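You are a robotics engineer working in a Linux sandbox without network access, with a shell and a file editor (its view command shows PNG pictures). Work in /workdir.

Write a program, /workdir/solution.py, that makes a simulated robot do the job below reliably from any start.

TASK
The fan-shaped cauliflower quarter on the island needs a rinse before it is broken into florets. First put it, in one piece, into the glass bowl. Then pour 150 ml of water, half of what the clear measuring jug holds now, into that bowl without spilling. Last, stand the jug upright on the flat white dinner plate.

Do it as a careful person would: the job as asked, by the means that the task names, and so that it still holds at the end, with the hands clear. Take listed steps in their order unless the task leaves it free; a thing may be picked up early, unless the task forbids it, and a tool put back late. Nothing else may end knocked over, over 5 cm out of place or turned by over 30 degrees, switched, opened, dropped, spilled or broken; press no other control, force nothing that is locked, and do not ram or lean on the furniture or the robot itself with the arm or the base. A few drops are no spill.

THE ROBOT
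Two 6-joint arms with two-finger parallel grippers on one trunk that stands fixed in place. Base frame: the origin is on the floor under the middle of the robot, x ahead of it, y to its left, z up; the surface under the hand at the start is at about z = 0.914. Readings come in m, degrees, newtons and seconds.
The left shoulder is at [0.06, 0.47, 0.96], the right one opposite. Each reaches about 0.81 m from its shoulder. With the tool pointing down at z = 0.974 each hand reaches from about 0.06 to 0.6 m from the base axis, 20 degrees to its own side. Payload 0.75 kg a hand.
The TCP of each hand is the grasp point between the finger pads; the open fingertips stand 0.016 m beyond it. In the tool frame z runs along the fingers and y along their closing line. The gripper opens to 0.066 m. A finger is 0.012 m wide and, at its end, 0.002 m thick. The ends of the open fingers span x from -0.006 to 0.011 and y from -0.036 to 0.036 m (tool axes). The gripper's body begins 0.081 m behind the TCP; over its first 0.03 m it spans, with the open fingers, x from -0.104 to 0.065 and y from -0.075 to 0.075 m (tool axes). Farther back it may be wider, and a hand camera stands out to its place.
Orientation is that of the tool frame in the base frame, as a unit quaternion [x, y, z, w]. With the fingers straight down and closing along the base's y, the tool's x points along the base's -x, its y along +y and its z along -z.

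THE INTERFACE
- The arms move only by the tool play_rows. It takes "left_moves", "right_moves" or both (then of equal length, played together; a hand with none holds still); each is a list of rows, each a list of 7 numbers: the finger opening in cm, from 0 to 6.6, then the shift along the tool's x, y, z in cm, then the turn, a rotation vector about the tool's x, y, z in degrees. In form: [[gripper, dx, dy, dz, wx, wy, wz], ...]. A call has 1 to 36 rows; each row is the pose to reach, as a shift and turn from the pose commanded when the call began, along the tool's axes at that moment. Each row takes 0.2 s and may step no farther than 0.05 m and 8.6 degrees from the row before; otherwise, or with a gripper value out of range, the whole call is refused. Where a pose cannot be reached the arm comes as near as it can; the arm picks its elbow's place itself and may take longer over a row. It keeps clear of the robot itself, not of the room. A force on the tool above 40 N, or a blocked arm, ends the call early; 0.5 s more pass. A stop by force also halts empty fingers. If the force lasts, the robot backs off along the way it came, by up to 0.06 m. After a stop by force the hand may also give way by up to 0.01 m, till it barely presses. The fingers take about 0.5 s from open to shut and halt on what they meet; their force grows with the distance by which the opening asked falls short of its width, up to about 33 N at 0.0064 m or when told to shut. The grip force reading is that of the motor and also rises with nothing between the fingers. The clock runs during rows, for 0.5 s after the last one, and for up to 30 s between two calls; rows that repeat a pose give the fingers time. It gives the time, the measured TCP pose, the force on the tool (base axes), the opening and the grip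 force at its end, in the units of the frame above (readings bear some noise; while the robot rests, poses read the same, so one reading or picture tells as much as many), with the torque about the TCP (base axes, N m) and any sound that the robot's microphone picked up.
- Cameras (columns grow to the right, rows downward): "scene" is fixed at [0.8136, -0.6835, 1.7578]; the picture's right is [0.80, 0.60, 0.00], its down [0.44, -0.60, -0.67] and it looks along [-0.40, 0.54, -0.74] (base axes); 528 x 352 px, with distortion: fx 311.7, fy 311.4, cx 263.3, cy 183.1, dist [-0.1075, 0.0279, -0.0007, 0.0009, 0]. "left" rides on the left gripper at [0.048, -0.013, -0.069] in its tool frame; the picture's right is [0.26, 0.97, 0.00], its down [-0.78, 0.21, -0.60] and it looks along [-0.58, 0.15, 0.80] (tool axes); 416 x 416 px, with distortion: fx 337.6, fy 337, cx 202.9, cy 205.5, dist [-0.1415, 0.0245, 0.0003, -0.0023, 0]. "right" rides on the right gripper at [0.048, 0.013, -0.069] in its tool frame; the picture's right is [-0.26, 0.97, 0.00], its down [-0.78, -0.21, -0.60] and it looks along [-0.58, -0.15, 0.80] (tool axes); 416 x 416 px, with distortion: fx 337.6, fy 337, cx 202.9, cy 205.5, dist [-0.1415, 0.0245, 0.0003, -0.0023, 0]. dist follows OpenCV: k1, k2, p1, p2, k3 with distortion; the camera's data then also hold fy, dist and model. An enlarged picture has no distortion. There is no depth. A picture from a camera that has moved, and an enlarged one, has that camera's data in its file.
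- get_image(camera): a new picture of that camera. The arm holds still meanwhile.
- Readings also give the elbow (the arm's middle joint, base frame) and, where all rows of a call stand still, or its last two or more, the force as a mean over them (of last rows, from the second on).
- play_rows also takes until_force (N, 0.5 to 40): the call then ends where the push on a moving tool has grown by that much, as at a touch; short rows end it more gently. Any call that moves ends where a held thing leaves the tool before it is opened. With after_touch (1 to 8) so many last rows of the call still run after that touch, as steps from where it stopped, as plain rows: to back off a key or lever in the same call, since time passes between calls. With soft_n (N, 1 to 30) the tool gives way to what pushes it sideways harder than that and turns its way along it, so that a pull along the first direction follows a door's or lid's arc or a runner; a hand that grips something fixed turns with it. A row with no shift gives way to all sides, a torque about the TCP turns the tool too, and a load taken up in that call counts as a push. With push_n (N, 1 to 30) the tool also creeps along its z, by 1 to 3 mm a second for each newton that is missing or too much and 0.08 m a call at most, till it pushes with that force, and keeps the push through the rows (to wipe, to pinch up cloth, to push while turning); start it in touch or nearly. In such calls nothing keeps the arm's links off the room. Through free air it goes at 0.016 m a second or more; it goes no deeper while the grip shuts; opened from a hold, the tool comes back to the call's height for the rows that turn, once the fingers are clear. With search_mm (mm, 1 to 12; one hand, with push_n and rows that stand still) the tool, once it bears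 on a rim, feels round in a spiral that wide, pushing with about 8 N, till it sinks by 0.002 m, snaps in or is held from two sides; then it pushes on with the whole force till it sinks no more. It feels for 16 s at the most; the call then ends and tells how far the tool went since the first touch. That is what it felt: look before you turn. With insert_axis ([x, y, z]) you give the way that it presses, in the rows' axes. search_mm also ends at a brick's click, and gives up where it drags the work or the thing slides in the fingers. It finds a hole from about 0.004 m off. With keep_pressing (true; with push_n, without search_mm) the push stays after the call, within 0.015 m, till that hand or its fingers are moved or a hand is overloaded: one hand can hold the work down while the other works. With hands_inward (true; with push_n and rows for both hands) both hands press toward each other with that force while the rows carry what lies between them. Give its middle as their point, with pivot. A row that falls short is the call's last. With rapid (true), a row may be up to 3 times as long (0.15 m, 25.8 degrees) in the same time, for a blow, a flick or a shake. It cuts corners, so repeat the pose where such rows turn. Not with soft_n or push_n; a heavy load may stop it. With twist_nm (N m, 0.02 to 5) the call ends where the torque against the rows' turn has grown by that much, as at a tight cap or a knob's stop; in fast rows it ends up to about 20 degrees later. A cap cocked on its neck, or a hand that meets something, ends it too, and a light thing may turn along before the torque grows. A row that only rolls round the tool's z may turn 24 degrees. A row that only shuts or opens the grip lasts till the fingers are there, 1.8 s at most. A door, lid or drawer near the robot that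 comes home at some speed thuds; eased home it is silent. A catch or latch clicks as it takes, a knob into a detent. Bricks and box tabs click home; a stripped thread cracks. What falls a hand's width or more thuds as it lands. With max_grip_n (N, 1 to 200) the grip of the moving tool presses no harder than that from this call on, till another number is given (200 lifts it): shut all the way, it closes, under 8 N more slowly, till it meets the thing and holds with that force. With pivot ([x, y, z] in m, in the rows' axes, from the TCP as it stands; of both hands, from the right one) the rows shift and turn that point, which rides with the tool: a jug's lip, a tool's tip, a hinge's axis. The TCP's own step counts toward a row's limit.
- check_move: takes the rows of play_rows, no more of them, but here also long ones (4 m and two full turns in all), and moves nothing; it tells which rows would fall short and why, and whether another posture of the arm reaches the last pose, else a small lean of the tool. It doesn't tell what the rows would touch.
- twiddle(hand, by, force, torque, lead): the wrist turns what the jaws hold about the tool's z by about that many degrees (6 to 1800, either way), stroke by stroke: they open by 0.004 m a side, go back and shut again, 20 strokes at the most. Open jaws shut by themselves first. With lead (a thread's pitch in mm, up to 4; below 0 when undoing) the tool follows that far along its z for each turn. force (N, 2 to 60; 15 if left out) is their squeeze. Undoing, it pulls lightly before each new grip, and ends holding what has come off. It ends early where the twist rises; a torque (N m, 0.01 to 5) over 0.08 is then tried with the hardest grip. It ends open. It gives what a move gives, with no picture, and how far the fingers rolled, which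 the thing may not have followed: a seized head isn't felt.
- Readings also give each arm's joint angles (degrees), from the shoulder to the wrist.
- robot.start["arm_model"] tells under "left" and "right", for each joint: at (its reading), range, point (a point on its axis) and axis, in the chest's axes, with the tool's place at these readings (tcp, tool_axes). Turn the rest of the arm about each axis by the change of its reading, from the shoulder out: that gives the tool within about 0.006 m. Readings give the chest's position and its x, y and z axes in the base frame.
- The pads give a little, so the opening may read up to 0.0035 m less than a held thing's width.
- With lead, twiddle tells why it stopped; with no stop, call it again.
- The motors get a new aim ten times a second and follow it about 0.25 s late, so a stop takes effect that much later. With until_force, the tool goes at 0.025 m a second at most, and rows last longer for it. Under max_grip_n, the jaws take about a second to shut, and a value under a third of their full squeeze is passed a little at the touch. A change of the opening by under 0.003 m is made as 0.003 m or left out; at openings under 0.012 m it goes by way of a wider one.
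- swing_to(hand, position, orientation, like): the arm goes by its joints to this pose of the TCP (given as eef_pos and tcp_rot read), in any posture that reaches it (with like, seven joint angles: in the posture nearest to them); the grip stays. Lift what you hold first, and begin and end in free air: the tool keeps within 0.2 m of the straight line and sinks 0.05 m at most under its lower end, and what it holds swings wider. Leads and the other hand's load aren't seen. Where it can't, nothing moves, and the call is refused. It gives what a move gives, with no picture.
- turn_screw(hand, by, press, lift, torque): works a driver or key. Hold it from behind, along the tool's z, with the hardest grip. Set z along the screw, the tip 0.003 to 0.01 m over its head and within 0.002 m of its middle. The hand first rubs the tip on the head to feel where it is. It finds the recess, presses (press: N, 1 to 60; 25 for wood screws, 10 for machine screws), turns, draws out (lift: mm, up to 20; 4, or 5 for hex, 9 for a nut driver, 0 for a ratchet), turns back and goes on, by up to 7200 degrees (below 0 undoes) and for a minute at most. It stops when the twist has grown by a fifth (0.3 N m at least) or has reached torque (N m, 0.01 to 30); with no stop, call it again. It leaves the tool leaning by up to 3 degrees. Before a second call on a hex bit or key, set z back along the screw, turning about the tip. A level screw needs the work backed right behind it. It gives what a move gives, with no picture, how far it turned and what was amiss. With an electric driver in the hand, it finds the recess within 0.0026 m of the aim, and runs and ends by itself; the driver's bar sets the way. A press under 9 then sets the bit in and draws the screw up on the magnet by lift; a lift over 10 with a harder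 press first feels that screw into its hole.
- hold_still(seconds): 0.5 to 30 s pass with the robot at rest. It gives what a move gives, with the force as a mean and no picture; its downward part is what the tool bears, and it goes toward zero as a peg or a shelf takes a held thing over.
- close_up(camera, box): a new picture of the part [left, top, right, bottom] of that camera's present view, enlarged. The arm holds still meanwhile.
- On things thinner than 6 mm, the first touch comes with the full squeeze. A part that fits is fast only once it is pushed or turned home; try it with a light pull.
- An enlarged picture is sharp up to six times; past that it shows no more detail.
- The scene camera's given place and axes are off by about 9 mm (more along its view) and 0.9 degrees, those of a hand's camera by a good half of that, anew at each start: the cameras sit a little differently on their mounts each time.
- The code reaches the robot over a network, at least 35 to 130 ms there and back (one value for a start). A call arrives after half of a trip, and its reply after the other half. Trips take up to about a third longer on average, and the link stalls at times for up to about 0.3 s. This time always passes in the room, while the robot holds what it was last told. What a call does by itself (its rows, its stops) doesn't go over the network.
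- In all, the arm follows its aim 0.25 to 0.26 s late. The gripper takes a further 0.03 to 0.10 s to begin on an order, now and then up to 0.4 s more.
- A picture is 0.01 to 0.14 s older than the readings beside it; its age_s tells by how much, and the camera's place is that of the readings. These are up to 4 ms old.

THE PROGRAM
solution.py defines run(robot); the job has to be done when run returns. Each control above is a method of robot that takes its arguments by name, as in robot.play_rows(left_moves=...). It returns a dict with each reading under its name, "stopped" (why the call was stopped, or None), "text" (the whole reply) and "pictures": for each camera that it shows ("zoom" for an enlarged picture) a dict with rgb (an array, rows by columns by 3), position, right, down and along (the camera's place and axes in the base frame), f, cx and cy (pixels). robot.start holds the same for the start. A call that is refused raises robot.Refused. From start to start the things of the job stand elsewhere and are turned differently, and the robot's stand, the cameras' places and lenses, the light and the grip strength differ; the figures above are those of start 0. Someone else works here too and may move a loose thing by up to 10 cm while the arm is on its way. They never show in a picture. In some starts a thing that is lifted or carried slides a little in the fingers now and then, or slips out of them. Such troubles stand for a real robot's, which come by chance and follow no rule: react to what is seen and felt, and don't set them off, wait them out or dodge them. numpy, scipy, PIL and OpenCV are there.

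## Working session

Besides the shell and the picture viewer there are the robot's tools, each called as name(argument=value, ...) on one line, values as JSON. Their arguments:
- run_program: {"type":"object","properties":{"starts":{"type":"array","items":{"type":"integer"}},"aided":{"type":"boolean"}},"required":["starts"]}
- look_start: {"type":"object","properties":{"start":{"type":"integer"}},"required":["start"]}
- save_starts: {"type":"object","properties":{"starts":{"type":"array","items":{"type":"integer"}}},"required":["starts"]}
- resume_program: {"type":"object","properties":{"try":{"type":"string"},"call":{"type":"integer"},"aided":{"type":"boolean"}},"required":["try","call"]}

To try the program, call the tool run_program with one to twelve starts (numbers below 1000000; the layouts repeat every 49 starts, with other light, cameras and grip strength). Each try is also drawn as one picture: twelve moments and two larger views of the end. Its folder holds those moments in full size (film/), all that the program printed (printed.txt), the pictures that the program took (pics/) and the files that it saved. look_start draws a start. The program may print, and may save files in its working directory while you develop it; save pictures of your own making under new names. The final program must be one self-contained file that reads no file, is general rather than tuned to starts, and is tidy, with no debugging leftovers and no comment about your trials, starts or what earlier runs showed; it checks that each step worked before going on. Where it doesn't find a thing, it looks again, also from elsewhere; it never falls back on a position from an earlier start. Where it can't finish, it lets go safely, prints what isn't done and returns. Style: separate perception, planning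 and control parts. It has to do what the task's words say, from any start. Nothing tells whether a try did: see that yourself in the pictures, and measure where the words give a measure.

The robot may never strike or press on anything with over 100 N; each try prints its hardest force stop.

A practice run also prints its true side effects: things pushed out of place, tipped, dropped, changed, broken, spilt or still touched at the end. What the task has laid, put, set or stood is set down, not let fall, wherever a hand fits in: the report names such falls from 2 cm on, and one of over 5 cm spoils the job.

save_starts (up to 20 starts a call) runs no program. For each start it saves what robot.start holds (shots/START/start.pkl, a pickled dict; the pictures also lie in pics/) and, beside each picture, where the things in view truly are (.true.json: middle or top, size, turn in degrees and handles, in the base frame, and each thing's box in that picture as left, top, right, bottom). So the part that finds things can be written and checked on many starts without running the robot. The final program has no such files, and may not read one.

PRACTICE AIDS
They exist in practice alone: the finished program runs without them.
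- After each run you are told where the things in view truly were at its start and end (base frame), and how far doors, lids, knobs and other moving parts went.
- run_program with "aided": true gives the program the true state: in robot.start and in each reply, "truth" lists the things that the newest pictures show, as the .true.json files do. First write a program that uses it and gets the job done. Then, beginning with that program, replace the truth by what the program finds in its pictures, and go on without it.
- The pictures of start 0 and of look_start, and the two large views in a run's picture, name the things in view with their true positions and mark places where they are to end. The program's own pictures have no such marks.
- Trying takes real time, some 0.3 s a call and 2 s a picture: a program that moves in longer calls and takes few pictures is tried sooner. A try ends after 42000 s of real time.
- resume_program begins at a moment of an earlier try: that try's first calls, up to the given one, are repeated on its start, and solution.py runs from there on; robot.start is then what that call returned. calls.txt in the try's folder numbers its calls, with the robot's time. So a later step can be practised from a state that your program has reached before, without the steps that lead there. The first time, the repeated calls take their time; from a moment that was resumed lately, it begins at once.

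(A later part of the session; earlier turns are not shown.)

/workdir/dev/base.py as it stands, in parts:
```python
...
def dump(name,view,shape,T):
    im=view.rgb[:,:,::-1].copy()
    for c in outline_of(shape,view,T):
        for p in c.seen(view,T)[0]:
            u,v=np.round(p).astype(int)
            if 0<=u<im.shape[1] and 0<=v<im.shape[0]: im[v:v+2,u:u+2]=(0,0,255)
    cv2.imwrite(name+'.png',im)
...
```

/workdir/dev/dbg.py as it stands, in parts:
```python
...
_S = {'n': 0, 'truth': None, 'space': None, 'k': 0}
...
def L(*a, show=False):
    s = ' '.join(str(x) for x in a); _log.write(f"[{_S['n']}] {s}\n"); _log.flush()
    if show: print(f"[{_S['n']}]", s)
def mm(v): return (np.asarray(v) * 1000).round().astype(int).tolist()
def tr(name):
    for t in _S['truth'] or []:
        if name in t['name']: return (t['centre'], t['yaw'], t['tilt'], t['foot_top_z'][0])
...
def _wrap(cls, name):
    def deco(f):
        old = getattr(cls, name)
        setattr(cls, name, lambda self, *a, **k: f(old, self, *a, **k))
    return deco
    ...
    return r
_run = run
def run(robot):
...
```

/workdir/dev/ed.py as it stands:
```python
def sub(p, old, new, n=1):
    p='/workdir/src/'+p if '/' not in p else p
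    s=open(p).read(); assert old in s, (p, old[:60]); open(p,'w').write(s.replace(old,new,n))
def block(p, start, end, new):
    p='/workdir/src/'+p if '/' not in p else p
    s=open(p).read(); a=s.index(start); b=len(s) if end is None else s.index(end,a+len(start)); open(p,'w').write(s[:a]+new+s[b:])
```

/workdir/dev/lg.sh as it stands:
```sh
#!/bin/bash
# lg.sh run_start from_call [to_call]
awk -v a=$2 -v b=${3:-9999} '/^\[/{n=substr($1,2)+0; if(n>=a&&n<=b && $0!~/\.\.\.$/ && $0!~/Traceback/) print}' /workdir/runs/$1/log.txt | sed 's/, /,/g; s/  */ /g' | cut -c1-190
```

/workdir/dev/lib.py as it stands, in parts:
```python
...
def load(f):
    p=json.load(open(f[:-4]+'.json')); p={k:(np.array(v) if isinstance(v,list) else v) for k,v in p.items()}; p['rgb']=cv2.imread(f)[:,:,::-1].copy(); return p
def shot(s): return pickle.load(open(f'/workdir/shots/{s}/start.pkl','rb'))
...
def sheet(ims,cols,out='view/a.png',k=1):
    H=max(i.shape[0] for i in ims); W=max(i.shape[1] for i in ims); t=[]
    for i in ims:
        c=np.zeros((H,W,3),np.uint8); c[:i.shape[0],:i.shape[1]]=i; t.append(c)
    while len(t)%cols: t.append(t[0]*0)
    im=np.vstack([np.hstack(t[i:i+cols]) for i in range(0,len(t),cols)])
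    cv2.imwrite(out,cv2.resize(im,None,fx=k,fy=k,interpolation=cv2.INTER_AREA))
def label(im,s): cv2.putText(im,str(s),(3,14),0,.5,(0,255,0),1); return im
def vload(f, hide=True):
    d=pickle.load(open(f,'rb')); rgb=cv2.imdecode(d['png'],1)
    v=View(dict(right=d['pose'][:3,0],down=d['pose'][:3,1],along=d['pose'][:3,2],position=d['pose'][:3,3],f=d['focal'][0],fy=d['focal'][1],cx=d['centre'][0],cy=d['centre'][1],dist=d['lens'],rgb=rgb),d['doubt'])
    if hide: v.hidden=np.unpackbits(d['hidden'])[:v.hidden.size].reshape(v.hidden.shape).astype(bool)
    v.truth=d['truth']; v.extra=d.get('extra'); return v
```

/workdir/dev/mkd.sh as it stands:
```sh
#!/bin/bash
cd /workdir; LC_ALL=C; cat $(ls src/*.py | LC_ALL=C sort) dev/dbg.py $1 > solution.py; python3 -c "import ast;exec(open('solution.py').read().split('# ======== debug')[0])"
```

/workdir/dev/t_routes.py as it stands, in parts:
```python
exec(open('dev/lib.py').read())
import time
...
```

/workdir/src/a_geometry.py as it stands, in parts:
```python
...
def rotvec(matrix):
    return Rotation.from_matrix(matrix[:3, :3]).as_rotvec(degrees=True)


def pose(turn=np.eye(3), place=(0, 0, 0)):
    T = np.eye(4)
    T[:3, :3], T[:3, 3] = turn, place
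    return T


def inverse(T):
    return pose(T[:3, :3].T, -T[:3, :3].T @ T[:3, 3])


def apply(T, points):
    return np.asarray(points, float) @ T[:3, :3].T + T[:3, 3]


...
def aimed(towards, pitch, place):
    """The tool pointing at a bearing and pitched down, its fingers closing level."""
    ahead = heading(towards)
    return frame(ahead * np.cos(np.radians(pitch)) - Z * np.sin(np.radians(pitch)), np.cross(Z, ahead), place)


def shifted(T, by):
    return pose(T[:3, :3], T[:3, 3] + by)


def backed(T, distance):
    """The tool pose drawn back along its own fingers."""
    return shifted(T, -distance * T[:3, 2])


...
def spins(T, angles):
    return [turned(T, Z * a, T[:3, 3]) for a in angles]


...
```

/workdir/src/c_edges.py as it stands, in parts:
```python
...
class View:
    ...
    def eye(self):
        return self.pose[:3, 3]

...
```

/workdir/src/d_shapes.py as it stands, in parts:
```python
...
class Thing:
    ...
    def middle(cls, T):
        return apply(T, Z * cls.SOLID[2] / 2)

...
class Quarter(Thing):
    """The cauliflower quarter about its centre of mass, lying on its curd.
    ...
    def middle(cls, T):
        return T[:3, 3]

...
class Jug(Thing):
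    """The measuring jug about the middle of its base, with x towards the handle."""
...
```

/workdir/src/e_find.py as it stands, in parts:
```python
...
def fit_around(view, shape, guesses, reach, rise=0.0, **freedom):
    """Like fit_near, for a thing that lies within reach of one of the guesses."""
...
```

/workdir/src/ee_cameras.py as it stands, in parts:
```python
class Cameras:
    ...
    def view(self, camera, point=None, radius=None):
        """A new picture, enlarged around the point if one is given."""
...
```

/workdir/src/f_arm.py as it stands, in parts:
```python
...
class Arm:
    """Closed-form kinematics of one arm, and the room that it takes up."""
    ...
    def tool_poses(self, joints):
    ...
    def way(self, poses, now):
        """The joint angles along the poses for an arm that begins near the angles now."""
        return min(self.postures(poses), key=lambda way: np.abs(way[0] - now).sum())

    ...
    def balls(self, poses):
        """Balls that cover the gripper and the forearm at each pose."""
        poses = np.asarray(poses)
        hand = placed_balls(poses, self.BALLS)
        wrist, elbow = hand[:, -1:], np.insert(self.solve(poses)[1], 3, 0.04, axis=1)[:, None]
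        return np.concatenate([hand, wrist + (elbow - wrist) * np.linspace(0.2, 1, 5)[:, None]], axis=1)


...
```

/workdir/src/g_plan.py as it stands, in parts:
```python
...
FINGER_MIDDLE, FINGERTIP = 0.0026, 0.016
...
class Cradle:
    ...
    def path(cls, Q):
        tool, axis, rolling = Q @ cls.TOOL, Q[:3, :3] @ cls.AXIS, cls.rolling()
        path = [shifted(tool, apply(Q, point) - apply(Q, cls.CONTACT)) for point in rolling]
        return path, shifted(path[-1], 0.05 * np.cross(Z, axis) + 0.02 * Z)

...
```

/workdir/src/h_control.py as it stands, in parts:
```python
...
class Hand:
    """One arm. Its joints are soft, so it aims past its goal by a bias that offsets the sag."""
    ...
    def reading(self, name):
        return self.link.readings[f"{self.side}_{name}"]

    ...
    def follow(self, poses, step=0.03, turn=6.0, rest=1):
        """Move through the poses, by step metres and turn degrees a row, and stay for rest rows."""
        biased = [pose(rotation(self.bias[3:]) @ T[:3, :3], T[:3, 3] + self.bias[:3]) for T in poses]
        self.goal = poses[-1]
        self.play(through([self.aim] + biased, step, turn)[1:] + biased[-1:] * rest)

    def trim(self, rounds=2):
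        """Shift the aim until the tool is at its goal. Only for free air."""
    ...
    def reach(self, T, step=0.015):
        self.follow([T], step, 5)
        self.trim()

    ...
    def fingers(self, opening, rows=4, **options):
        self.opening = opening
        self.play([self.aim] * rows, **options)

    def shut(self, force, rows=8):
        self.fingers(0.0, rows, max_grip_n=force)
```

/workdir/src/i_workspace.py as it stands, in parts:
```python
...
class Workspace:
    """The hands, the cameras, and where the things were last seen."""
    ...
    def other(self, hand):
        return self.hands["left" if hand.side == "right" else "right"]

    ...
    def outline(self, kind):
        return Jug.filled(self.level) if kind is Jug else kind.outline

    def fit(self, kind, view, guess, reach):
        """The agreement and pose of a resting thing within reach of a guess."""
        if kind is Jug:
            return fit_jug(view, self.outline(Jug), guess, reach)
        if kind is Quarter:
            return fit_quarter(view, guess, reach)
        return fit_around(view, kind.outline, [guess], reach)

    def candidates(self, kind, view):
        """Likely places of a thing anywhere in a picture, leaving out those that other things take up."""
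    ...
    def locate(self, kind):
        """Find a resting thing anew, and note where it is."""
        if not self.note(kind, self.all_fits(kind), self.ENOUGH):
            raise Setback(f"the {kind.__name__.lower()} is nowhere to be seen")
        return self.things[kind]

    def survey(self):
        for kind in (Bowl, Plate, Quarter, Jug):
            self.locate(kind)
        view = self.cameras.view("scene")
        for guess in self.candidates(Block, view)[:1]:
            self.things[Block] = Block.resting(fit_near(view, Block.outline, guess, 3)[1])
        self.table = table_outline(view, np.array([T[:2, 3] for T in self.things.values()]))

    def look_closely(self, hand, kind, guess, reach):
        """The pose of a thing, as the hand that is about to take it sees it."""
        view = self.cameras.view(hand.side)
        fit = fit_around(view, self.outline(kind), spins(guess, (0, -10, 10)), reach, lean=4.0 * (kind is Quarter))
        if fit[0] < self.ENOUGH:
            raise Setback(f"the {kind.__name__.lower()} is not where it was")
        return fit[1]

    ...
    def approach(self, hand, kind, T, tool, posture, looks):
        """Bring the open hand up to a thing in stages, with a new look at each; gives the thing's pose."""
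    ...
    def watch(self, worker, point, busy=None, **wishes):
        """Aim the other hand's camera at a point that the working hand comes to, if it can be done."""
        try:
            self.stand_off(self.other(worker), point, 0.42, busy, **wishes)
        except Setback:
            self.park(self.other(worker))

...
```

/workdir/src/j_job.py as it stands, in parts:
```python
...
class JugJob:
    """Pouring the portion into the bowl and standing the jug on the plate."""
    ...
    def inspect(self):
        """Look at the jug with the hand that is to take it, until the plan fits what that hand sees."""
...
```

run_program(starts=[4,47,6], aided=true)

```text
start 4: the program ran to its end; ended at 131 s after 103 calls; force stops 0; side effects: none; picture: runs/020_start4/film.png
truly, at the start (base frame, m): cored cauliflower quarter middle [0.456, 0.281, 0.976], turned -90.0 degrees; glass bowl middle [0.369, 0.095, 0.961], turned 97.0 degrees; measuring jug middle [0.356, -0.133, 0.986], turned -92.0 degrees; dinner plate middle [0.36, -0.37, 0.926], turned -90.0 degrees; cauliflower floret middle [0.43, 0.331, 0.968], turned -90.0 degrees; cauliflower floret middle [0.415, 0.306, 0.947], turned -90.0 degrees; cauliflower floret middle [0.419, 0.266, 0.943], turned -90.0 degrees; cauliflower floret middle [0.437, 0.247, 0.954], turned -90.0 degrees; cauliflower floret middle [0.485, 0.263, 0.968], turned -90.0 degrees
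truly, at the end (base frame, m): cored cauliflower quarter middle [0.385, 0.079, 0.968], turned -113.0 degrees; glass bowl middle [0.369, 0.095, 0.961], turned 97.0 degrees; measuring jug middle [0.387, -0.177, 0.986], turned -94.0 degrees; dinner plate middle [0.36, -0.37, 0.926], turned -90.0 degrees; cauliflower floret middle [0.351, 0.072, 0.941], turned -112.0 degrees; cauliflower floret middle [0.334, 0.086, 0.959], turned -112.0 degrees; cauliflower floret middle [0.37, 0.107, 1.016], turned -113.0 degrees; cauliflower floret middle [0.342, 0.105, 0.995], turned -112.0 degrees; cauliflower floret middle [0.402, 0.083, 0.938], turned -113.0 degrees; cauliflower floret middle [0.383, 0.123, 0.982], turned -113.0 degrees; cauliflower crumb middle [0.717, -0.168, 0.995], turned -90.0 degrees; cauliflower crumb middle [0.742, -0.202, 0.996], turned -90.0 degrees; round chopping block middle [0.75, -0.251, 0.953], turned -90.0 degrees; pale leaf rib middle [0.782, -0.193, 0.998], turned -90.0 degrees; cauliflower core middle [0.788, -0.298, 1.02], turned -90.0 degrees
[103] STOP stopped in row 13 (right hand): the held thing left the tool; the commanded pose is now the measured one
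[103] step SETBACK stopped in row 13 (right hand): the held thing left the tool; the commanded pose is now the measured one
[103] <run_path>.Setback: stopped in row 13 (right hand): the held thing left the tool; the commanded pose is now the measured one

start 47: the program ran to its end; ended at 62 s after 50 calls; force stops 0; side effects: none; picture: runs/020_start47/film.png
truly, at the start (base frame, m): cored cauliflower quarter middle [0.656, 0.381, 0.976], turned -90.0 degrees; glass bowl middle [0.609, 0.215, 0.961], turned -90.0 degrees; measuring jug middle [0.49, -0.017, 0.986], turned 162.0 degrees; dinner plate middle [0.52, -0.312, 0.926], turned -92.0 degrees; cauliflower floret middle [0.63, 0.431, 0.968], turned -90.0 degrees; cauliflower floret middle [0.615, 0.406, 0.947], turned -90.0 degrees; cauliflower floret middle [0.619, 0.366, 0.943], turned -90.0 degrees; cauliflower floret middle [0.637, 0.347, 0.954], turned -90.0 degrees; cauliflower floret middle [0.66, 0.416, 0.947], turned -90.0 degrees; cauliflower floret middle [0.675, 0.379, 0.942], turned -90.0 degrees; cauliflower floret middle [0.685, 0.363, 0.968], turned -90.0 degrees
truly, at the end (base frame, m): cored cauliflower quarter middle [0.662, 0.355, 0.976], turned -101.0 degrees; glass bowl middle [0.61, 0.213, 0.961], turned -92.0 degrees; measuring jug middle [0.49, -0.017, 0.986], turned 162.0 degrees; dinner plate middle [0.52, -0.312, 0.926], turned -92.0 degrees; cauliflower floret middle [0.627, 0.388, 0.947], turned -101.0 degrees; cauliflower floret middle [0.646, 0.41, 0.968], turned -101.0 degrees; cauliflower floret middle [0.623, 0.348, 0.943], turned -101.0 degrees; cauliflower leaf middle [0.617, 0.318, 0.943], turned -101.0 degrees; cauliflower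 floret middle [0.637, 0.326, 0.954], turned -101.0 degrees; cauliflower floret middle [0.673, 0.389, 0.947], turned -101.0 degrees; cauliflower floret middle [0.681, 0.35, 0.942], turned -101.0 degrees; cauliflower floret middle [0.687, 0.332, 0.968], turned -101.0 degrees
[50] step SETBACK no hand can get at the quarter's narrow end
[50] <run_path>.Setback: no hand can get at the quarter's narrow end

start 6: the program ran to its end; ended at 132 s after 102 calls; force stops 1, the hardest at 40 N; side effects: jug is still touched; picture: runs/020_start6/film.png
truly, at the start (base frame, m): cored cauliflower quarter middle [0.556, 0.331, 0.976], turned -90.0 degrees; glass bowl middle [0.509, 0.165, 0.961], turned -90.0 degrees; measuring jug middle [0.508, -0.071, 0.986], turned -170.0 degrees; dinner plate middle [0.46, -0.32, 0.926], turned -90.0 degrees; cauliflower floret middle [0.53, 0.381, 0.968], turned -90.0 degrees; cauliflower floret middle [0.515, 0.356, 0.947], turned -90.0 degrees; cauliflower floret middle [0.519, 0.316, 0.943], turned -90.0 degrees; cauliflower floret middle [0.56, 0.366, 0.947], turned -90.0 degrees; cauliflower floret middle [0.537, 0.297, 0.954], turned -90.0 degrees; cauliflower floret middle [0.575, 0.329, 0.942], turned -90.0 degrees; cauliflower floret middle [0.585, 0.313, 0.968], turned -90.0 degrees
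truly, at the end (base frame, m): cored cauliflower quarter middle [0.522, 0.163, 0.973], turned -89.0 degrees; glass bowl middle [0.51, 0.165, 0.961], turned -90.0 degrees; measuring jug middle [0.504, -0.082, 1.034], turned -168.0 degrees; dinner plate middle [0.46, -0.32, 0.926], turned -90.0 degrees; cauliflower floret middle [0.494, 0.192, 1.013], turned -89.0 degrees; cauliflower floret middle [0.545, 0.166, 0.946], turned -89.0 degrees; cauliflower floret middle [0.513, 0.207, 0.98], turned -89.0 degrees; cauliflower floret middle [0.525, 0.191, 0.946], turned -89.0 degrees; round chopping block middle [0.85, -0.201, 0.953], turned -90.0 degrees
[102] STOP stopped in row 2 (left hand): the force on the tool passed its limit at 40 N (the readings are from after the stop); the commanded pose is now the measured one
[102] step SETBACK stopped in row 2 (left hand): the force on the tool passed its limit at 40 N (the readings are from after the stop); the
[102] <run_path>.Setback: stopped in row 2 (left hand): the force on the tool passed its limit at 40 N (the readings are from after the stop); the commanded
```

```bash
cd /workdir; dev/lg.sh 020_start4 86; echo; dev/lg.sh 020_start6 86; echo; dev/lg.sh 020_start47 20 | grep -v ' ok '; tail -3 runs/020_start6/calls.txt
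```

```text
[86] fit 086s Jug 0.71 [0.375,-0.104,0.91] yaw -92 tilt 1.3 d [0,0,-4] [-0.1,-1.3,0.0]
[86] plan right handle 300 [0.487,-0.08,0.966] yaw -60 tilt 0.0 h 0.07
[89] fit 089r Jug 0.55 [0.35,-0.11,0.912] yaw -93 tilt 2.6 d [-25,-5,-2] [2.4,0.9,-1.1]
[90] fit 090s Jug 0.59 [0.378,-0.103,0.905] yaw -92 tilt 0.8 d [2,1,-9] [0.2,-0.7,-0.6]
[91] fit 091r Jug 0.61 [0.354,-0.112,0.91] yaw -93 tilt 2.5 d [4,-2,-2] [0.0,-0.6,-0.3]
[91] level 091r 0.46 39.2 mm 287 ml
[91] plan right handle 300 [0.459,-0.086,0.966] yaw -60 tilt 0.0 h 0.07
[97] fit 097r Jug 0.44 [0.357,-0.113,0.916] yaw -105 tilt 3.4 d [7,-4,2] [2.7,2.0,-11.9]
[102] take ok t=128 w=0.0083 g=26.2 bias=[0,-3,-1][-1.1,0.4,0.3] q=[68.0,-0.0,120.0,-65.0,68.0,114.0] ([0.368,-0.132,0.988],-90.0,2,0.912)
[103] STOP stopped in row 13 (right hand): the held thing left the tool; the commanded pose is now the measured one
[103] lift SETBACK stopped in row 13 (right hand): the held thing left the tool; the commanded pose is now the measured one
[103] step SETBACK stopped in row 13 (right hand): the held thing left the tool; the commanded pose is now the measured one
[103] <run_path>.Setback: stopped in row 13 (right hand): the held thing left the tool; the commanded pose is now the measured one

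[87] fit 087l Jug 0.62 [0.515,-0.065,0.903] yaw -168 tilt 2.3 d [-1,12,-11] [1.9,1.4,0.0]
[88] fit 088s Jug 0.69 [0.517,-0.076,0.917] yaw -168 tilt 0.1 d [1,1,3] [0.1,0.1,0.0]
[89] fit 089l Jug 0.70 [0.516,-0.066,0.904] yaw -169 tilt 1.6 d [1,-1,0] [-0.4,-0.6,-0.6]
[89] level 089l 0.61 42.2 mm 310 ml
[89] plan left handle 240 [0.399,-0.011,0.966] yaw -120 tilt 0.0 h 0.07
[95] fit 095l Jug 0.35 [0.517,-0.072,0.916] yaw -170 tilt 2.2 d [2,-6,2] [0.2,2.2,-2.4]
[99] take ok t=126 w=0.0088 g=32.1 bias=[2,-1,10][-1.0,-0.6,0.1] q=[49.0,36.0,63.0,50.0,37.0,-60.0] ([0.507,-0.074,0.987],-168.0,0,0.914)
[102] STOP stopped in row 2 (left hand): the force on the tool passed its limit at 40 N (the readings are from after the stop); the commanded pose is now the measured one
[102] lift SETBACK stopped in row 2 (left hand): the force on the tool passed its limit at 40 N (the readings are from after the stop); the
[102] step SETBACK stopped in row 2 (left hand): the force on the tool passed its limit at 40 N (the readings are from after the stop); the
[102] <run_path>.Setback: stopped in row 2 (left hand): the force on the tool passed its limit at 40 N (the readings are from after the stop); the commanded

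[20] fit 020l Quarter 0.70 [0.641,0.39,0.946] yaw -3 tilt 2.9 d [1,1,1] [-0.8,0.8,-3.1]
[21] > ([0.656,0.381,0.976],-90.0,0,0.959) err [-3,0,18]
[22] > ([0.658,0.373,0.976],-96.0,1,0.958) err [0,0,0]
[23] > ([0.673,0.331,0.972],-97.0,40,0.93) err [2,0,-18]
[24] > ([0.657,0.373,0.976],-93.0,2,0.959) err [4,-4,-23]
[25] > ([0.657,0.371,0.976],-93.0,0,0.959) err [4,-4,-22]
[26] > ([0.657,0.371,0.976],-93.0,0,0.959) err [8,-3,-20]
[28] fit 028s Bowl 0.74 [0.601,0.221,0.895] yaw 1 tilt 0.8 d [0,0,-19] [-0.6,-0.6,0.9]
[29] pale 0.48
[30] fit 030s Quarter 0.62 [0.64,0.383,0.933] yaw -2 tilt 1.2 d [-11,31,-28] [-54.6,-14.3,0.7]
[30] choose Cradle left 0
[32] > ([0.657,0.371,0.976],-93.0,0,0.959) err [-2,-2,-9]
[33] > ([0.657,0.371,0.976],-93.0,0,0.959) err [1,1,-2]
[34] > ([0.657,0.371,0.976],-93.0,0,0.959) err [1,1,-2]
[35] fit 035l Quarter 0.60 [0.64,0.381,0.946] yaw -2 tilt 4.7 d [0,-2,-6] [5.5,-2.1,0.1]
[36] fit 036s Quarter 0.61 [0.642,0.379,0.937] yaw -2 tilt 1.5 d [2,-4,-15] [-0.4,-0.2,0.0]
[37] > ([0.657,0.371,0.976],-93.0,0,0.959) err [3,4,-13]
[38] > ([0.657,0.371,0.976],-93.0,0,0.959) err [0,1,1]
[39] fit 039l Quarter 0.64 [0.643,0.383,0.947] yaw -6 tilt 3.4 d [2,2,1] [-1.0,1.1,-4.1]
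[40] > ([0.657,0.371,0.976],-93.0,0,0.959) err [-3,0,14]
[41] > ([0.655,0.369,0.978],-97.0,6,0.956) err [0,-1,4]
[42] > ([0.656,0.369,0.978],-97.0,7,0.955) err [0,0,1]
[43] > ([0.669,0.326,0.975],-102.0,30,0.937) err [1,7,-23]
[44] > ([0.662,0.356,0.976],-101.0,1,0.959) err [3,-2,-22]
[45] > ([0.662,0.355,0.976],-101.0,0,0.959) err [3,-2,-20]
[46] > ([0.662,0.355,0.976],-101.0,0,0.959) err [7,-1,-24]
[48] fit 048s Bowl 0.74 [0.599,0.222,0.894] yaw 1 tilt 0.8 d [0,-2,-20] [-0.6,-0.5,0.9]
[49] pale 0.46
[50] fit 050s Quarter 0.63 [0.644,0.37,0.933] yaw -11 tilt 1.0 d [-7,27,-28] [-56.4,-9.4,-3.9]
[50] prop_up SETBACK no hand can get at the quarter's narrow end
[50] step SETBACK no hand can get at the quarter's narrow end
[50] <run_path>.Setback: no hand can get at the quarter's narrow end
100 129.7 s play_rows
101 131.3 s play_rows
102 132.2 s play_rows
```

```bash
cd /workdir; ls runs/020_start4/film | tail -3; ls runs/020_start6/film | tail -3; python3 - <<'EOF'
import cv2,numpy as np,glob
a=[cv2.imread(f) for s in (4,6) for f in sorted(glob.glob(f'runs/020_start{s}/film/*'))[-1:]]+[cv2.imread('runs/020_start4/o097r.jpg'),cv2.imread('runs/020_start6/o095l.jpg')]
cv2.imwrite('view/a.png',np.vstack([np.hstack(a[:2]),np.pad(np.hstack(a[2:]),((0,0),(0,1280-832),(0,0)))]))
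EOF
```

```text
09_100s.png
10_119s.png
11_131s.png
09_102s.png
10_122s.png
11_132s.png
```

View /workdir/view/a.png

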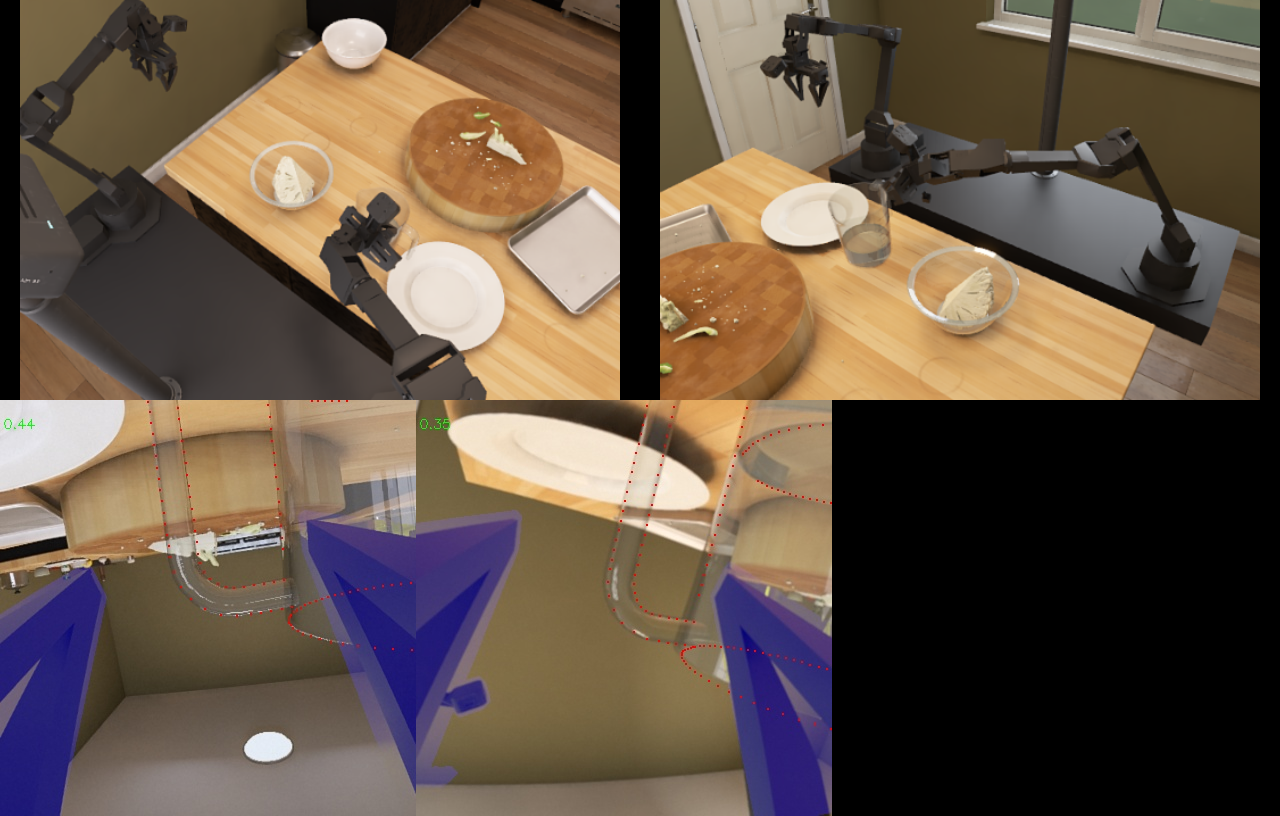

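```bash
cd /workdir
python3 - <<'EOF'
exec(open('dev/ed.py').read())
sub('/workdir/dev/dbg.py',"_run = run",'''_data = open('data.pkl', 'wb')
@_wrap(Hand, 'check')
def _(old, self, reply):
    _pk.dump(dict(n=_S['n'], side=self.side, aim=self.aim, goal=self.goal, pose=self.pose, q=self.joints, f=self.reading('contact_force'), m=self.reading('wrist_torque'), w=self.width, g=self.reading('grip_force'), held=_S['space'].holder is self, stop=reply['stopped'], truth=_S['truth']), _data); _data.flush()
    return old(self, reply)
_run = run''')
sub('i_workspace.py','''        fit = fit_around(view, self.outline(kind), spins(guess, (0, -10, 10)), reach, lean=4.0 * (kind is Quarter))
''','''        if kind is Quarter:
            fit = fit_around(view, Quarter.outline, spins(guess, (0, -10, 10)), reach, lean=4.0)
        else:
            fit = fit_around(view, self.outline(kind), [guess], reach, spin=1.5)
''')
EOF
cat > dev/x1.py <<'EOF'
def run(robot):
    _S['truth'] = robot.start.get('truth')
    space = Workspace(robot); space.survey(); job = JugJob(space); job.last_rest = space.things[Jug]
    carry = job.inspect(); grip = carry.grip; hand = space.hands[grip.arm.side]; obs = space.other(hand).side
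    side = 90 if grip.tool[1, 2] > 0 else -90
    Workspace.ENOUGH = .25
    space.watch(hand, Jug.middle(space.things[Jug]), hand.arm.balls([space.things[Jug] @ grip.tool]))
    def st(tag): 
        t = tr('jug'); return f"{tag} {mm(np.subtract(t[0], t0[0]))} y{t[1]-t0[1]:.0f} t{t[2]} w{hand.width*1000:.1f}"
    for pitch, depth, z, out, opening in [(30, .006, .094, 0, .026), (30, .016, .094, 10, .026), (30, .012, .104, 10, .026), (42, .012, .096, 10, .026)]:
        try:
            tool = aimed(side + out * np.sign(side), pitch, (Jug.HANDLE, 0, z)) @ pose(place=(-FINGER_MIDDLE, 0, depth))
            hand.fingers(Hand.WIDE, 3)
            J = space.approach(hand, Jug, space.things[Jug], tool, carry.posture, ((0, 0, -.05 - depth),)); t0 = tr('jug'); o = []
            hand.opening = opening
            hand.reach(backed(J @ tool, 0.035)); hand.reach(J @ tool, 0.008); o.append(st('in'))
            space.cameras.view(hand.side)
            hand.shut(200.0); o.append(st('shut')); g0, b0 = hand.goal, hand.bias
            space.cameras.view(hand.side)
            hand.follow([shifted(g0, Z * .07)], step=.007); hand.trim(); o.append(st('up')); o.append(f"F{hand.reading('contact_force')} g{hand.reading('grip_force')}")
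            space.cameras.view(hand.side); space.cameras.view(obs, apply(J, (.05, 0, .12)), .12)
            hand.follow([shifted(g0, Z * .09), shifted(g0, Z * .06)] * 2, step=.03); o.append(st('shake'))
            hand.bias = b0; hand.follow([shifted(g0, -Z * .005)], step=.006, rest=3); o.append(st('down'))
        except Setback as e: o.append(str(e)[:90])
        hand.fingers(opening); hand.follow([backed(hand.goal, .075)], step=.01); o.append(st('off'))
        L(pitch, depth, z, out, '|', *o, show=True)
        space.locate(Jug)
EOF
dev/mkd.sh dev/x1.py
```

```text
(no output)
```

run_program(starts=[4,6], aided=true)

```text
start 4: the program ran to its end; ended at 121 s after 90 calls; force stops 0; side effects: none; picture: runs/021_start4/film.png
truly, at the start (base frame, m): cored cauliflower quarter middle [0.456, 0.281, 0.976], turned -90.0 degrees; glass bowl middle [0.369, 0.095, 0.961], turned 97.0 degrees; measuring jug middle [0.356, -0.133, 0.986], turned -92.0 degrees; dinner plate middle [0.36, -0.37, 0.926], turned -90.0 degrees; cauliflower floret middle [0.43, 0.331, 0.968], turned -90.0 degrees; cauliflower floret middle [0.415, 0.306, 0.947], turned -90.0 degrees; cauliflower floret middle [0.419, 0.266, 0.943], turned -90.0 degrees; cauliflower floret middle [0.437, 0.247, 0.954], turned -90.0 degrees; cauliflower floret middle [0.485, 0.263, 0.968], turned -90.0 degrees
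truly, at the end (base frame, m): cored cauliflower quarter middle [0.456, 0.281, 0.976], turned -90.0 degrees; glass bowl middle [0.369, 0.095, 0.961], turned 97.0 degrees; measuring jug middle [0.355, -0.125, 0.986], turned -63.0 degrees; dinner plate middle [0.36, -0.37, 0.926], turned -90.0 degrees; cauliflower floret middle [0.43, 0.331, 0.968], turned -90.0 degrees; cauliflower floret middle [0.415, 0.306, 0.947], turned -90.0 degrees; cauliflower floret middle [0.419, 0.266, 0.943], turned -90.0 degrees; cauliflower floret middle [0.437, 0.247, 0.954], turned -90.0 degrees; cauliflower floret middle [0.485, 0.263, 0.968], turned -90.0 degrees; round chopping block middle [0.75, -0.251, 0.953], turned -90.0 degrees; pale leaf rib middle [0.782, -0.193, 0.998], turned -90.0 degrees; cauliflower core middle [0.788, -0.298, 1.02], turned -90.0 degrees
[38] 30 0.006 0.094 0 | in [8, 3, 1] y0 t0 w25.9 shut [9, 1, 1] y0 t0 w8.3 up [2, -5, 63] y4 t8 w8.3 F[4.4, 10.7, -5.9] g26.4 shake [1, -4, 67] y4 t7 w8.3 down [6, 2, 5] y3 t4 w8.3 off [10, 0, 0] y4 t0 w26.2
[60] 30 0.016 0.094 10 | in [0, 0, 0] y0 t0 w25.9 shut [2, 3, 3] y0 t3 w6.4 up [-8, -3, 69] y5 t6 w5.8 F[3.7, 1.9, -13.3] g26.2 shake [-9, -2, 77] y5 t5 w5.8 down [-6, 4, 4] y6 t5 w5.8 off [-3, 7, 0] y7 t0 w25.6
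[65] 30 0.012 0.104 10 | in [0, 0, 0] y0 t0 w25.9 shut [2, 3, 3] y0 t3 w6.4 up [-8, -3, 69] y5 t6 w5.8 F[3.7, 1.9, -13.3] g26.2 shake [-9, -2, 77] y5 t5 w5.8 down [-6, 4, 4] y6 t5 w5.8 off [-3, 7, 0] y7 t0 w25.6 the right hand has no free way off [-3, 7, 0] y7 t0 w25.6
[89] 42 0.012 0.096 10 | in [2, 0, 0] y2 t0 w25.6 shut [3, 5, 2] y3 t1 w9.3 up [-12, 0, 67] y13 t7 w9.0 F[11.1, 12.8, -1.4] g26.6 shake [-13, 0, 64] y13 t6 w9.0 down [-9, 1, 3] y14 t3 w8.6 off [-8, 1, 0] y18 t0 w25.6

start 6: the program ran to its end; ended at 126 s after 97 calls; force stops 1, the hardest at 40 N; side effects: none; picture: runs/021_start6/film.png
truly, at the start (base frame, m): cored cauliflower quarter middle [0.556, 0.331, 0.976], turned -90.0 degrees; glass bowl middle [0.509, 0.165, 0.961], turned -90.0 degrees; measuring jug middle [0.508, -0.071, 0.986], turned -170.0 degrees; dinner plate middle [0.46, -0.32, 0.926], turned -90.0 degrees; cauliflower floret middle [0.53, 0.381, 0.968], turned -90.0 degrees; cauliflower floret middle [0.515, 0.356, 0.947], turned -90.0 degrees; cauliflower floret middle [0.519, 0.316, 0.943], turned -90.0 degrees; cauliflower floret middle [0.56, 0.366, 0.947], turned -90.0 degrees; cauliflower floret middle [0.537, 0.297, 0.954], turned -90.0 degrees; cauliflower floret middle [0.575, 0.329, 0.942], turned -90.0 degrees; cauliflower floret middle [0.585, 0.313, 0.968], turned -90.0 degrees
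truly, at the end (base frame, m): cored cauliflower quarter middle [0.556, 0.331, 0.976], turned -90.0 degrees; glass bowl middle [0.509, 0.165, 0.961], turned -90.0 degrees; measuring jug middle [0.5, -0.075, 0.986], turned -138.0 degrees; dinner plate middle [0.46, -0.32, 0.926], turned -90.0 degrees; cauliflower leaf middle [0.519, 0.285, 0.943], turned -90.0 degrees; cauliflower floret middle [0.537, 0.297, 0.954], turned -90.0 degrees; cauliflower floret middle [0.519, 0.316, 0.943], turned -90.0 degrees; cauliflower floret middle [0.585, 0.313, 0.968], turned -90.0 degrees; cauliflower crumb middle [0.842, -0.152, 0.996], turned -90.0 degrees
[39] 30 0.006 0.094 0 | in [0, -3, 1] y2 t0 w26.0 shut [-1, -5, 1] y3 t0 w8.6 up [-5, -7, 45] y4 t7 w8.4 F[9.5, -9.9, -10.6] g32.0 shake [-5, -6, 43] y4 t7 w8.4 down [-5, -4, 2] y5 t2 w8.4 off [-7, -3, 0] y6 t0 w26.4
[63] 30 0.016 0.094 10 | in [0, -1, 0] y1 t0 w26.0 shut [1, -2, 2] y3 t1 w6.6 up [-2, 1, 52] y7 t8 w5.5 F[19.3, -25.7, -0.2] g32.1 shake [-2, 2, 42] y7 t8 w5.5 down [-2, 1, 5] y6 t4 w5.5 off [2, -1, 0] y2 t0 w25.5
[74] 30 0.012 0.104 10 | in [0, -1, 0] y1 t0 w26.0 shut [1, -2, 2] y3 t1 w6.6 up [-2, 1, 52] y7 t8 w5.5 F[19.3, -25.7, -0.2] g32.1 shake [-2, 2, 42] y7 t8 w5.5 down [-2, 1, 5] y6 t4 w5.5 off [2, -1, 0] y2 t0 w25.5 the jug is out of reach off [2, -1, 0] y2 t0 w25.5
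[94] STOP stopped in row 6 (left hand): the force on the tool passed its limit at 40 N (the readings are from after the stop); the commanded pose is now the measured one
[96] 42 0.012 0.096 10 | in [0, -3, 0] y4 t0 w25.5 shut [1, -3, 1] y4 t1 w9.0 up [-1, 3, 58] y10 t7 w9.0 F[14.7, -21.2, 2.2] g31.9 shake [-2, 4, 78] y10 t6 w9.0 stopped in row 6 (left hand): the force on the tool passed its limit at 40 N (the readings off [-3, 0, 0] y24 t0 w26.0
```

```bash
cd /workdir; ls runs/021_start4/v*.pkl | xargs -n1 basename | tr '\n' ' '; python3 - <<'EOF'
exec(open('dev/lib.py').read())
import os
fs=sorted(glob.glob('runs/021_start4/v*.pkl')); L=[f for f in fs if f.endswith('l.pkl')]
ims=[]
for l in L[:3]:
    i=fs.index(l)
    for f in (fs[i-3],fs[i-1],l):
        v=vload(f); ims.append(label((255*(v.rgb[:,:,::-1]/255.)**0.7).astype(np.uint8).copy(),os.path.basename(f)))
sheet(ims,3,k=.9)
EOF
```

```text
v001s.pkl v002s.pkl v003s.pkl v004s.pkl v005s.pkl v006s.pkl v007s.pkl v008s.pkl v009s.pkl v012r.pkl v013s.pkl v014r.pkl v022r.pkl v027r.pkl v029r.pkl v033r.pkl v034l.pkl v039s.pkl v045r.pkl v049r.pkl v051r.pkl v055r.pkl v056l.pkl v061s.pkl v066s.pkl v072r.pkl v078r.pkl v080r.pkl v084r.pkl v085l.pkl v090s.pkl 
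```

View /workdir/view/a.png

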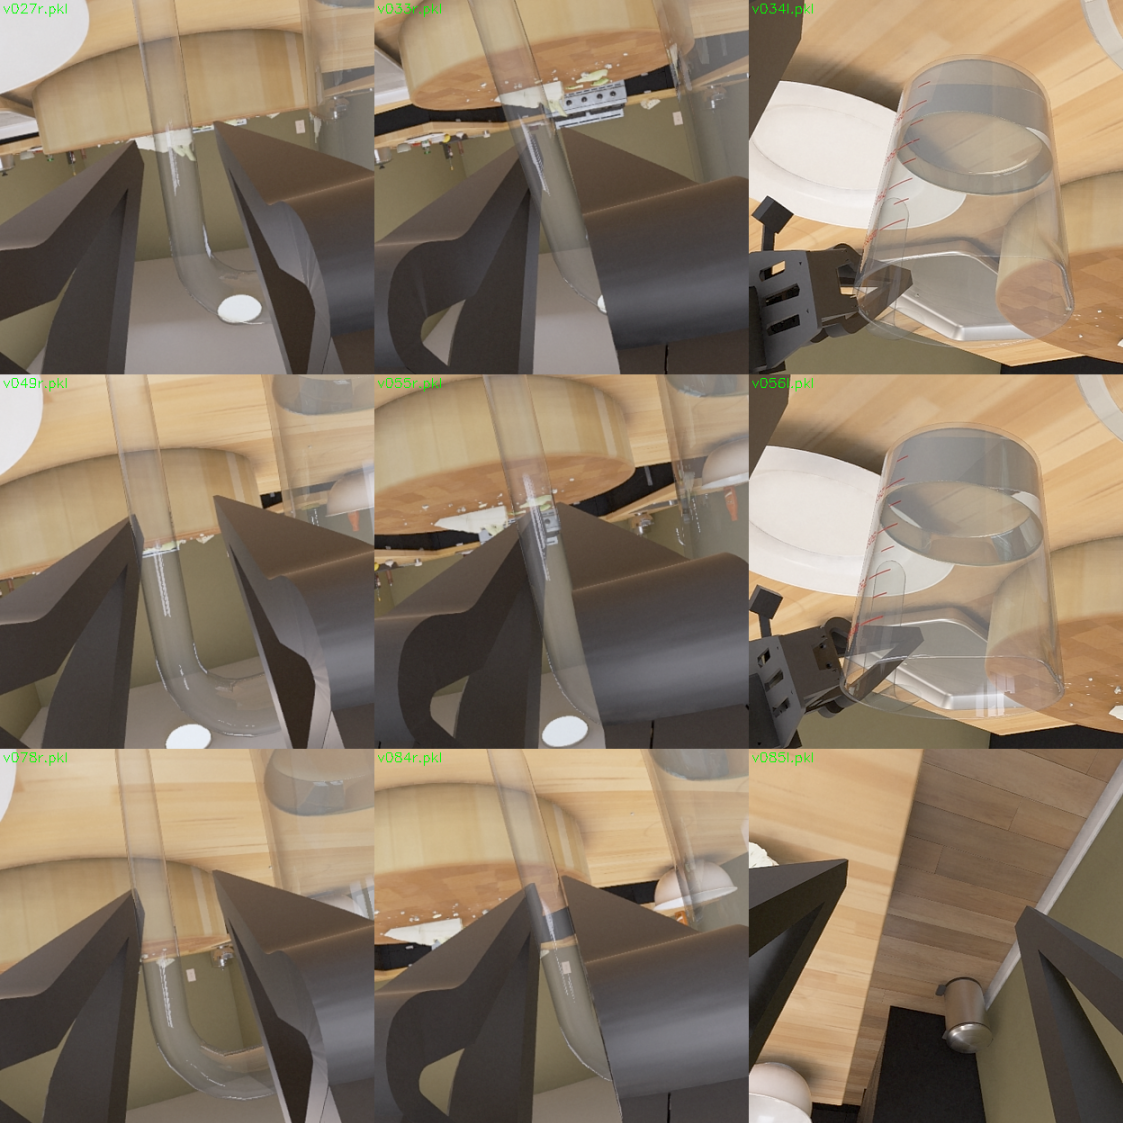

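```bash
cd /workdir; cat >> dev/lib.py <<'EOF'
def data(run):
    f=open(f'/workdir/runs/{run}/data.pkl','rb'); D=[]
    while 1:
        try: D.append(pickle.load(f))
        except EOFError: return D
def jac(arm,q):
    Ts=arm.tool_poses(np.vstack([q,q+np.eye(6)*.01]))
    return np.array([np.r_[(T-Ts[0])[:3,3],np.radians(rotvec(T@inverse(Ts[0])))] for T in Ts[1:]]).T/np.radians(.01)
EOF
cat > /tmp/t.py <<'EOF'
exec(open('dev/lib.py').read())
for run,s in (('021_start6',6),('021_start4',4)):
    arms={h:Arm(h,shot(s)) for h in('left','right')}; prev={}
    print(run)
    for d in data(run)[:30 if s==6 else 24]:
        a=arms[d['side']]; qa=a.way([d['aim']],d['q'])[0]; qp=a.way([d['pose']],d['q'])[0]
        dq=qp-prev.get(d['side'],qp); prev[d['side']]=qp
        tau=jac(a,d['q']).T@np.r_[d['f'],d['m']]
        print(d['n'],d['side'][0],'lag',np.round(qa-qp,1),'mv',''.join('+' if x>.15 else '-' if x<-.15 else '0' for x in dq),'tau',np.round(tau,1),round(np.linalg.norm(d['f'])))
EOF
python3 /tmp/t.py | sed 's/  */ /g; s/\[ /[/g'
```

```text
021_start6
10 l lag [0.1 -0.1 -0.8 0.5 -0.4 -0.4] mv 000000 tau [0.9 2. 5.7 -0.3 4.8 0. ] 23
11 l lag [0.1 -0.2 -0.7 0.1 -0.2 -0.2] mv 000+-- tau [1. 2.3 5.6 -0.3 4.6 0. ] 22
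15 r lag [0.2 0.2 -1. 0.4 -0.2 -0.3] mv 000000 tau [0.7 1.7 5.1 -0.7 3.4 0. ] 17
16 r lag [0.1 -0.2 -0.6 0.3 -0.2 -0.2] mv 0+-000 tau [0.4 1.1 4.6 -0.7 3. 0. ] 18
17 l lag [0. -0.4 -0.5 0.1 -0.1 -0.2] mv 0+-0-0 tau [-0.3 -0.7 0.4 -0.2 1. 0. ] 4
18 l lag [0.3 -2.4 -0.2 0. -0.2 0.2] mv +-++-- tau [-2.3 1.4 -3.8 0.2 -3. -0.1] 21
19 l lag [0.2 -0.1 -0.1 0.1 -0.3 0.2] mv ++++-- tau [-0.2 -3.2 -2.6 0.4 -0.3 -0.1] 6
20 l lag [0.2 -0.1 -1. -0.2 -0.1 0.5] mv ++---+ tau [1. -0.8 3.6 -0.5 2.5 0.1] 18
21 l lag [0.2 -0.3 -0.7 0. -0.4 0.3] mv 00--++ tau [1.1 -0.6 3.5 -0.4 2.3 0.1] 17
23 l lag [0.1 -0.2 -1. -0.1 0.3 0.2] mv ++--++ tau [1.8 -0.6 3.8 -0.4 2.5 0. ] 20
24 l lag [-0. -0.4 -0.8 -0.1 0.2 0.1] mv 00-++- tau [2.2 -0.3 3.3 -0.3 2.3 0. ] 17
25 l lag [-0.2 -0.7 -0.4 0.3 0.1 -0.6] mv 000-0+ tau [1.5 -0.2 2.9 -0.3 1.9 0.1] 15
26 l lag [0.2 -0.1 -1.2 -0.2 -0.2 0.2] mv ++---+ tau [1.4 -0.7 3.8 -0.4 3.1 0. ] 23
27 l lag [0.2 -0.3 -0.5 0.2 -0.6 -0.3] mv 0+--++ tau [2.1 -0.2 4. -0.4 3. 0.1] 23
29 l lag [0.2 -0.4 -0.4 0.1 -0.3 0.2] mv 000+-- tau [1. -1.5 2.2 -0.2 1.9 0. ] 18
31 l lag [0.2 -1.4 -1. -0.1 -0.5 -0.7] mv 0+--++ tau [2.4 4.6 7.3 -0.4 4.7 0.4] 28
32 l lag [0.2 -3. -0.9 -0.2 -0.3 -1.1] mv 00++-- tau [-2.7 2.5 -2.4 0.2 -3.2 0.3] 25
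33 l lag [0.1 -4.4 -1.2 -0.3 -0.2 -0.9] mv 0000+- tau [-1.8 8.6 3.4 -0.6 -0.7 0.4] 17
36 l lag [0.1 -4.1 -0.6 0. -0.4 -1.3] mv 0-++-- tau [-3.4 4.7 -2.6 0.1 -4.2 0.3] 35
37 l lag [-0.2 0.2 -0.2 -0. -0.1 0.8] mv +0++-- tau [0.7 -5.9 -4. 0.5 -0.7 -0.3] 9
38 l lag [-0.3 0.2 -0.3 0.4 -0.3 0.6] mv 000-++ tau [1.3 1.3 2.8 -0.3 1.5 0. ] 11
39 l lag [-0.1 -2.8 0. 0.2 0. -0.2] mv --+++- tau [-1.7 2.4 -3.2 0.3 -3.1 -0.1] 22
41 l lag [-0.1 -2.6 -0.4 0.2 -0. 0.1] mv 0-+00- tau [-1.9 1.9 -3.4 0.4 -2.6 -0.1] 21
42 l lag [-0.1 -2.5 -1.2 -0.3 0.4 0.7] mv ----++ tau [0. 4.7 2.8 -0.6 0.1 0. ] 8
43 l lag [0.3 -2.5 -0. -0.9 -0.5 0.8] mv +-+--+ tau [-1.2 1. -4.3 0. -2.6 0. ] 21
44 l lag [0.1 -0.1 0.2 0.6 -0.8 -0.6] mv ++++-- tau [-0.9 -2.9 -2.5 -0.1 -0.9 -0.1] 6
45 l lag [0.2 -0.2 -0.7 -0.4 -0.5 0.4] mv 0+-+-- tau [-0.2 -1.1 3.1 -0.1 1.8 0. ] 16
46 l lag [0.3 -0.4 -0.8 -1.3 -0.5 1.4] mv 00-+-- tau [0.5 -0.8 2.8 -0.1 1.7 -0. ] 14
47 l lag [0.1 -0.6 -0.6 0.1 -0.1 -0.2] mv +0---+ tau [-0.6 -0. 1.2 -0. 0.7 0.1] 5
49 l lag [-0.1 -0.2 -1.2 0.1 0.5 0.2] mv -+-++0 tau [1.2 -0.4 3.6 -0.2 2.1 -0.1] 19
021_start4
10 r lag [0.2 -0.1 -0.8 -0.3 -0.4 0.3] mv 000000 tau [-1.2 1.7 5.2 0.2 3.7 -0. ] 18
11 r lag [0.1 -0.2 -0.7 -0.3 -0.4 0.3] mv 000000 tau [-0.8 1.2 4.7 0.3 3.5 -0.1] 17
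15 l lag [0.2 -0.1 -0.5 -0.1 -0.7 0.1] mv 000000 tau [-0.5 1.3 4.8 -0.1 3.3 -0. ] 15
16 l lag [0.1 -0.1 -0.5 0. -0.5 0.1] mv 000--0 tau [-0.3 0.5 2.7 -0.1 2.2 -0. ] 9
17 r lag [0.1 -0.3 -0.5 -0.3 -0.2 0.4] mv 00-000 tau [-0.5 0.2 2.5 0.1 2.1 -0.1] 10
18 r lag [0.3 -1.5 0.4 -0.9 -0.1 0.4] mv +-+--+ tau [2. 0.9 -2.9 -0.7 -2. -0. ] 13
19 r lag [-0.1 0.4 0.2 -0.9 -0.2 0.6] mv -++--+ tau [0.7 -2. -2.3 -0.9 0.3 0. ] 8
20 r lag [-0.1 0.1 0. -0.8 0. 0.4] mv -++--+ tau [0.2 -1.7 -1.6 -0.6 0.6 0.1] 6
21 r lag [-0.1 0.1 -0.2 -0.6 0.1 -0.2] mv 00+-0+ tau [0.6 -2.1 -2.2 -0.8 0.4 0. ] 8
23 r lag [-0.1 -0.1 -0. -0.4 0. -0.2] mv -++--+ tau [0.6 -2.1 -2.3 -0.8 0.4 0.1] 7
24 r lag [-0.3 0.6 -0.8 -0.2 0.1 -0.7] mv -++--+ tau [-0.7 -1.4 2.2 1. 1.7 0.1] 12
25 r lag [-0.4 0.1 -0.8 -0.1 -0. -0.2] mv -+-++- tau [-0.7 -1.4 1.8 0.7 1.4 0. ] 11
26 r lag [-0.3 -0.4 -0.8 -0. -0.1 0. ] mv 00000+ tau [-0.1 0.6 2.5 0.7 0.8 -0.2] 8
28 r lag [-0.1 -0.4 -0.7 -0.1 0.2 0.3] mv -000-- tau [0.2 -0.3 1.2 0.3 0.6 -0.1] 6
30 r lag [-0. -2.6 -1.2 -0.4 0.3 0.8] mv 0--++- tau [0.9 5.6 4.2 1.5 -1.2 -0.4] 14
31 r lag [0.2 -2.4 -1.1 -0.8 0.1 1.4] mv +--0++ tau [0.5 5.3 3.4 1.3 -1. -0.4] 13
32 r lag [0.3 -2.2 -0.6 -1.2 0.1 1.6] mv 0-00-+ tau [1.8 4. 0.5 0.3 -1.7 -0.3] 13
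35 r lag [0.1 -1.1 0.1 -1. -0.3 1.4] mv +-+--+ tau [0.3 0.1 -1. -0.5 -0. -0.3] 4
36 r lag [-0.2 1. 0.4 -0.5 -0.4 -2. ] mv -++--+ tau [0.4 -5.5 -4.1 -0.8 0.5 0.7] 14
37 r lag [-0.2 1. 0.4 -0.5 -0.4 -2.5] mv 00000+ tau [-0.4 -0.3 -0.1 0. -0. 0.1] 2
38 r lag [-0. -1.4 -1.3 1.5 0.7 -5.9] mv +-+++- tau [1.8 1.5 -2.1 -0.8 -2.5 -0. ] 12
40 r lag [0. -1.2 -1.4 1.3 0.8 -5.4] mv 0-0+0- tau [1.7 1.7 -1.6 -0.6 -1.9 -0.1] 11
41 r lag [-0.8 -1. -1.8 3.1 -0.2 -7.6] mv --+--- tau [2.4 1.1 -2.9 -0.6 -2.1 0.1] 13
42 r lag [-0.4 0.5 -2.1 3.3 0.1 -7.3] mv -+0--+ tau [0.1 -1.1 0.3 0.2 0.8 0.1] 6
```

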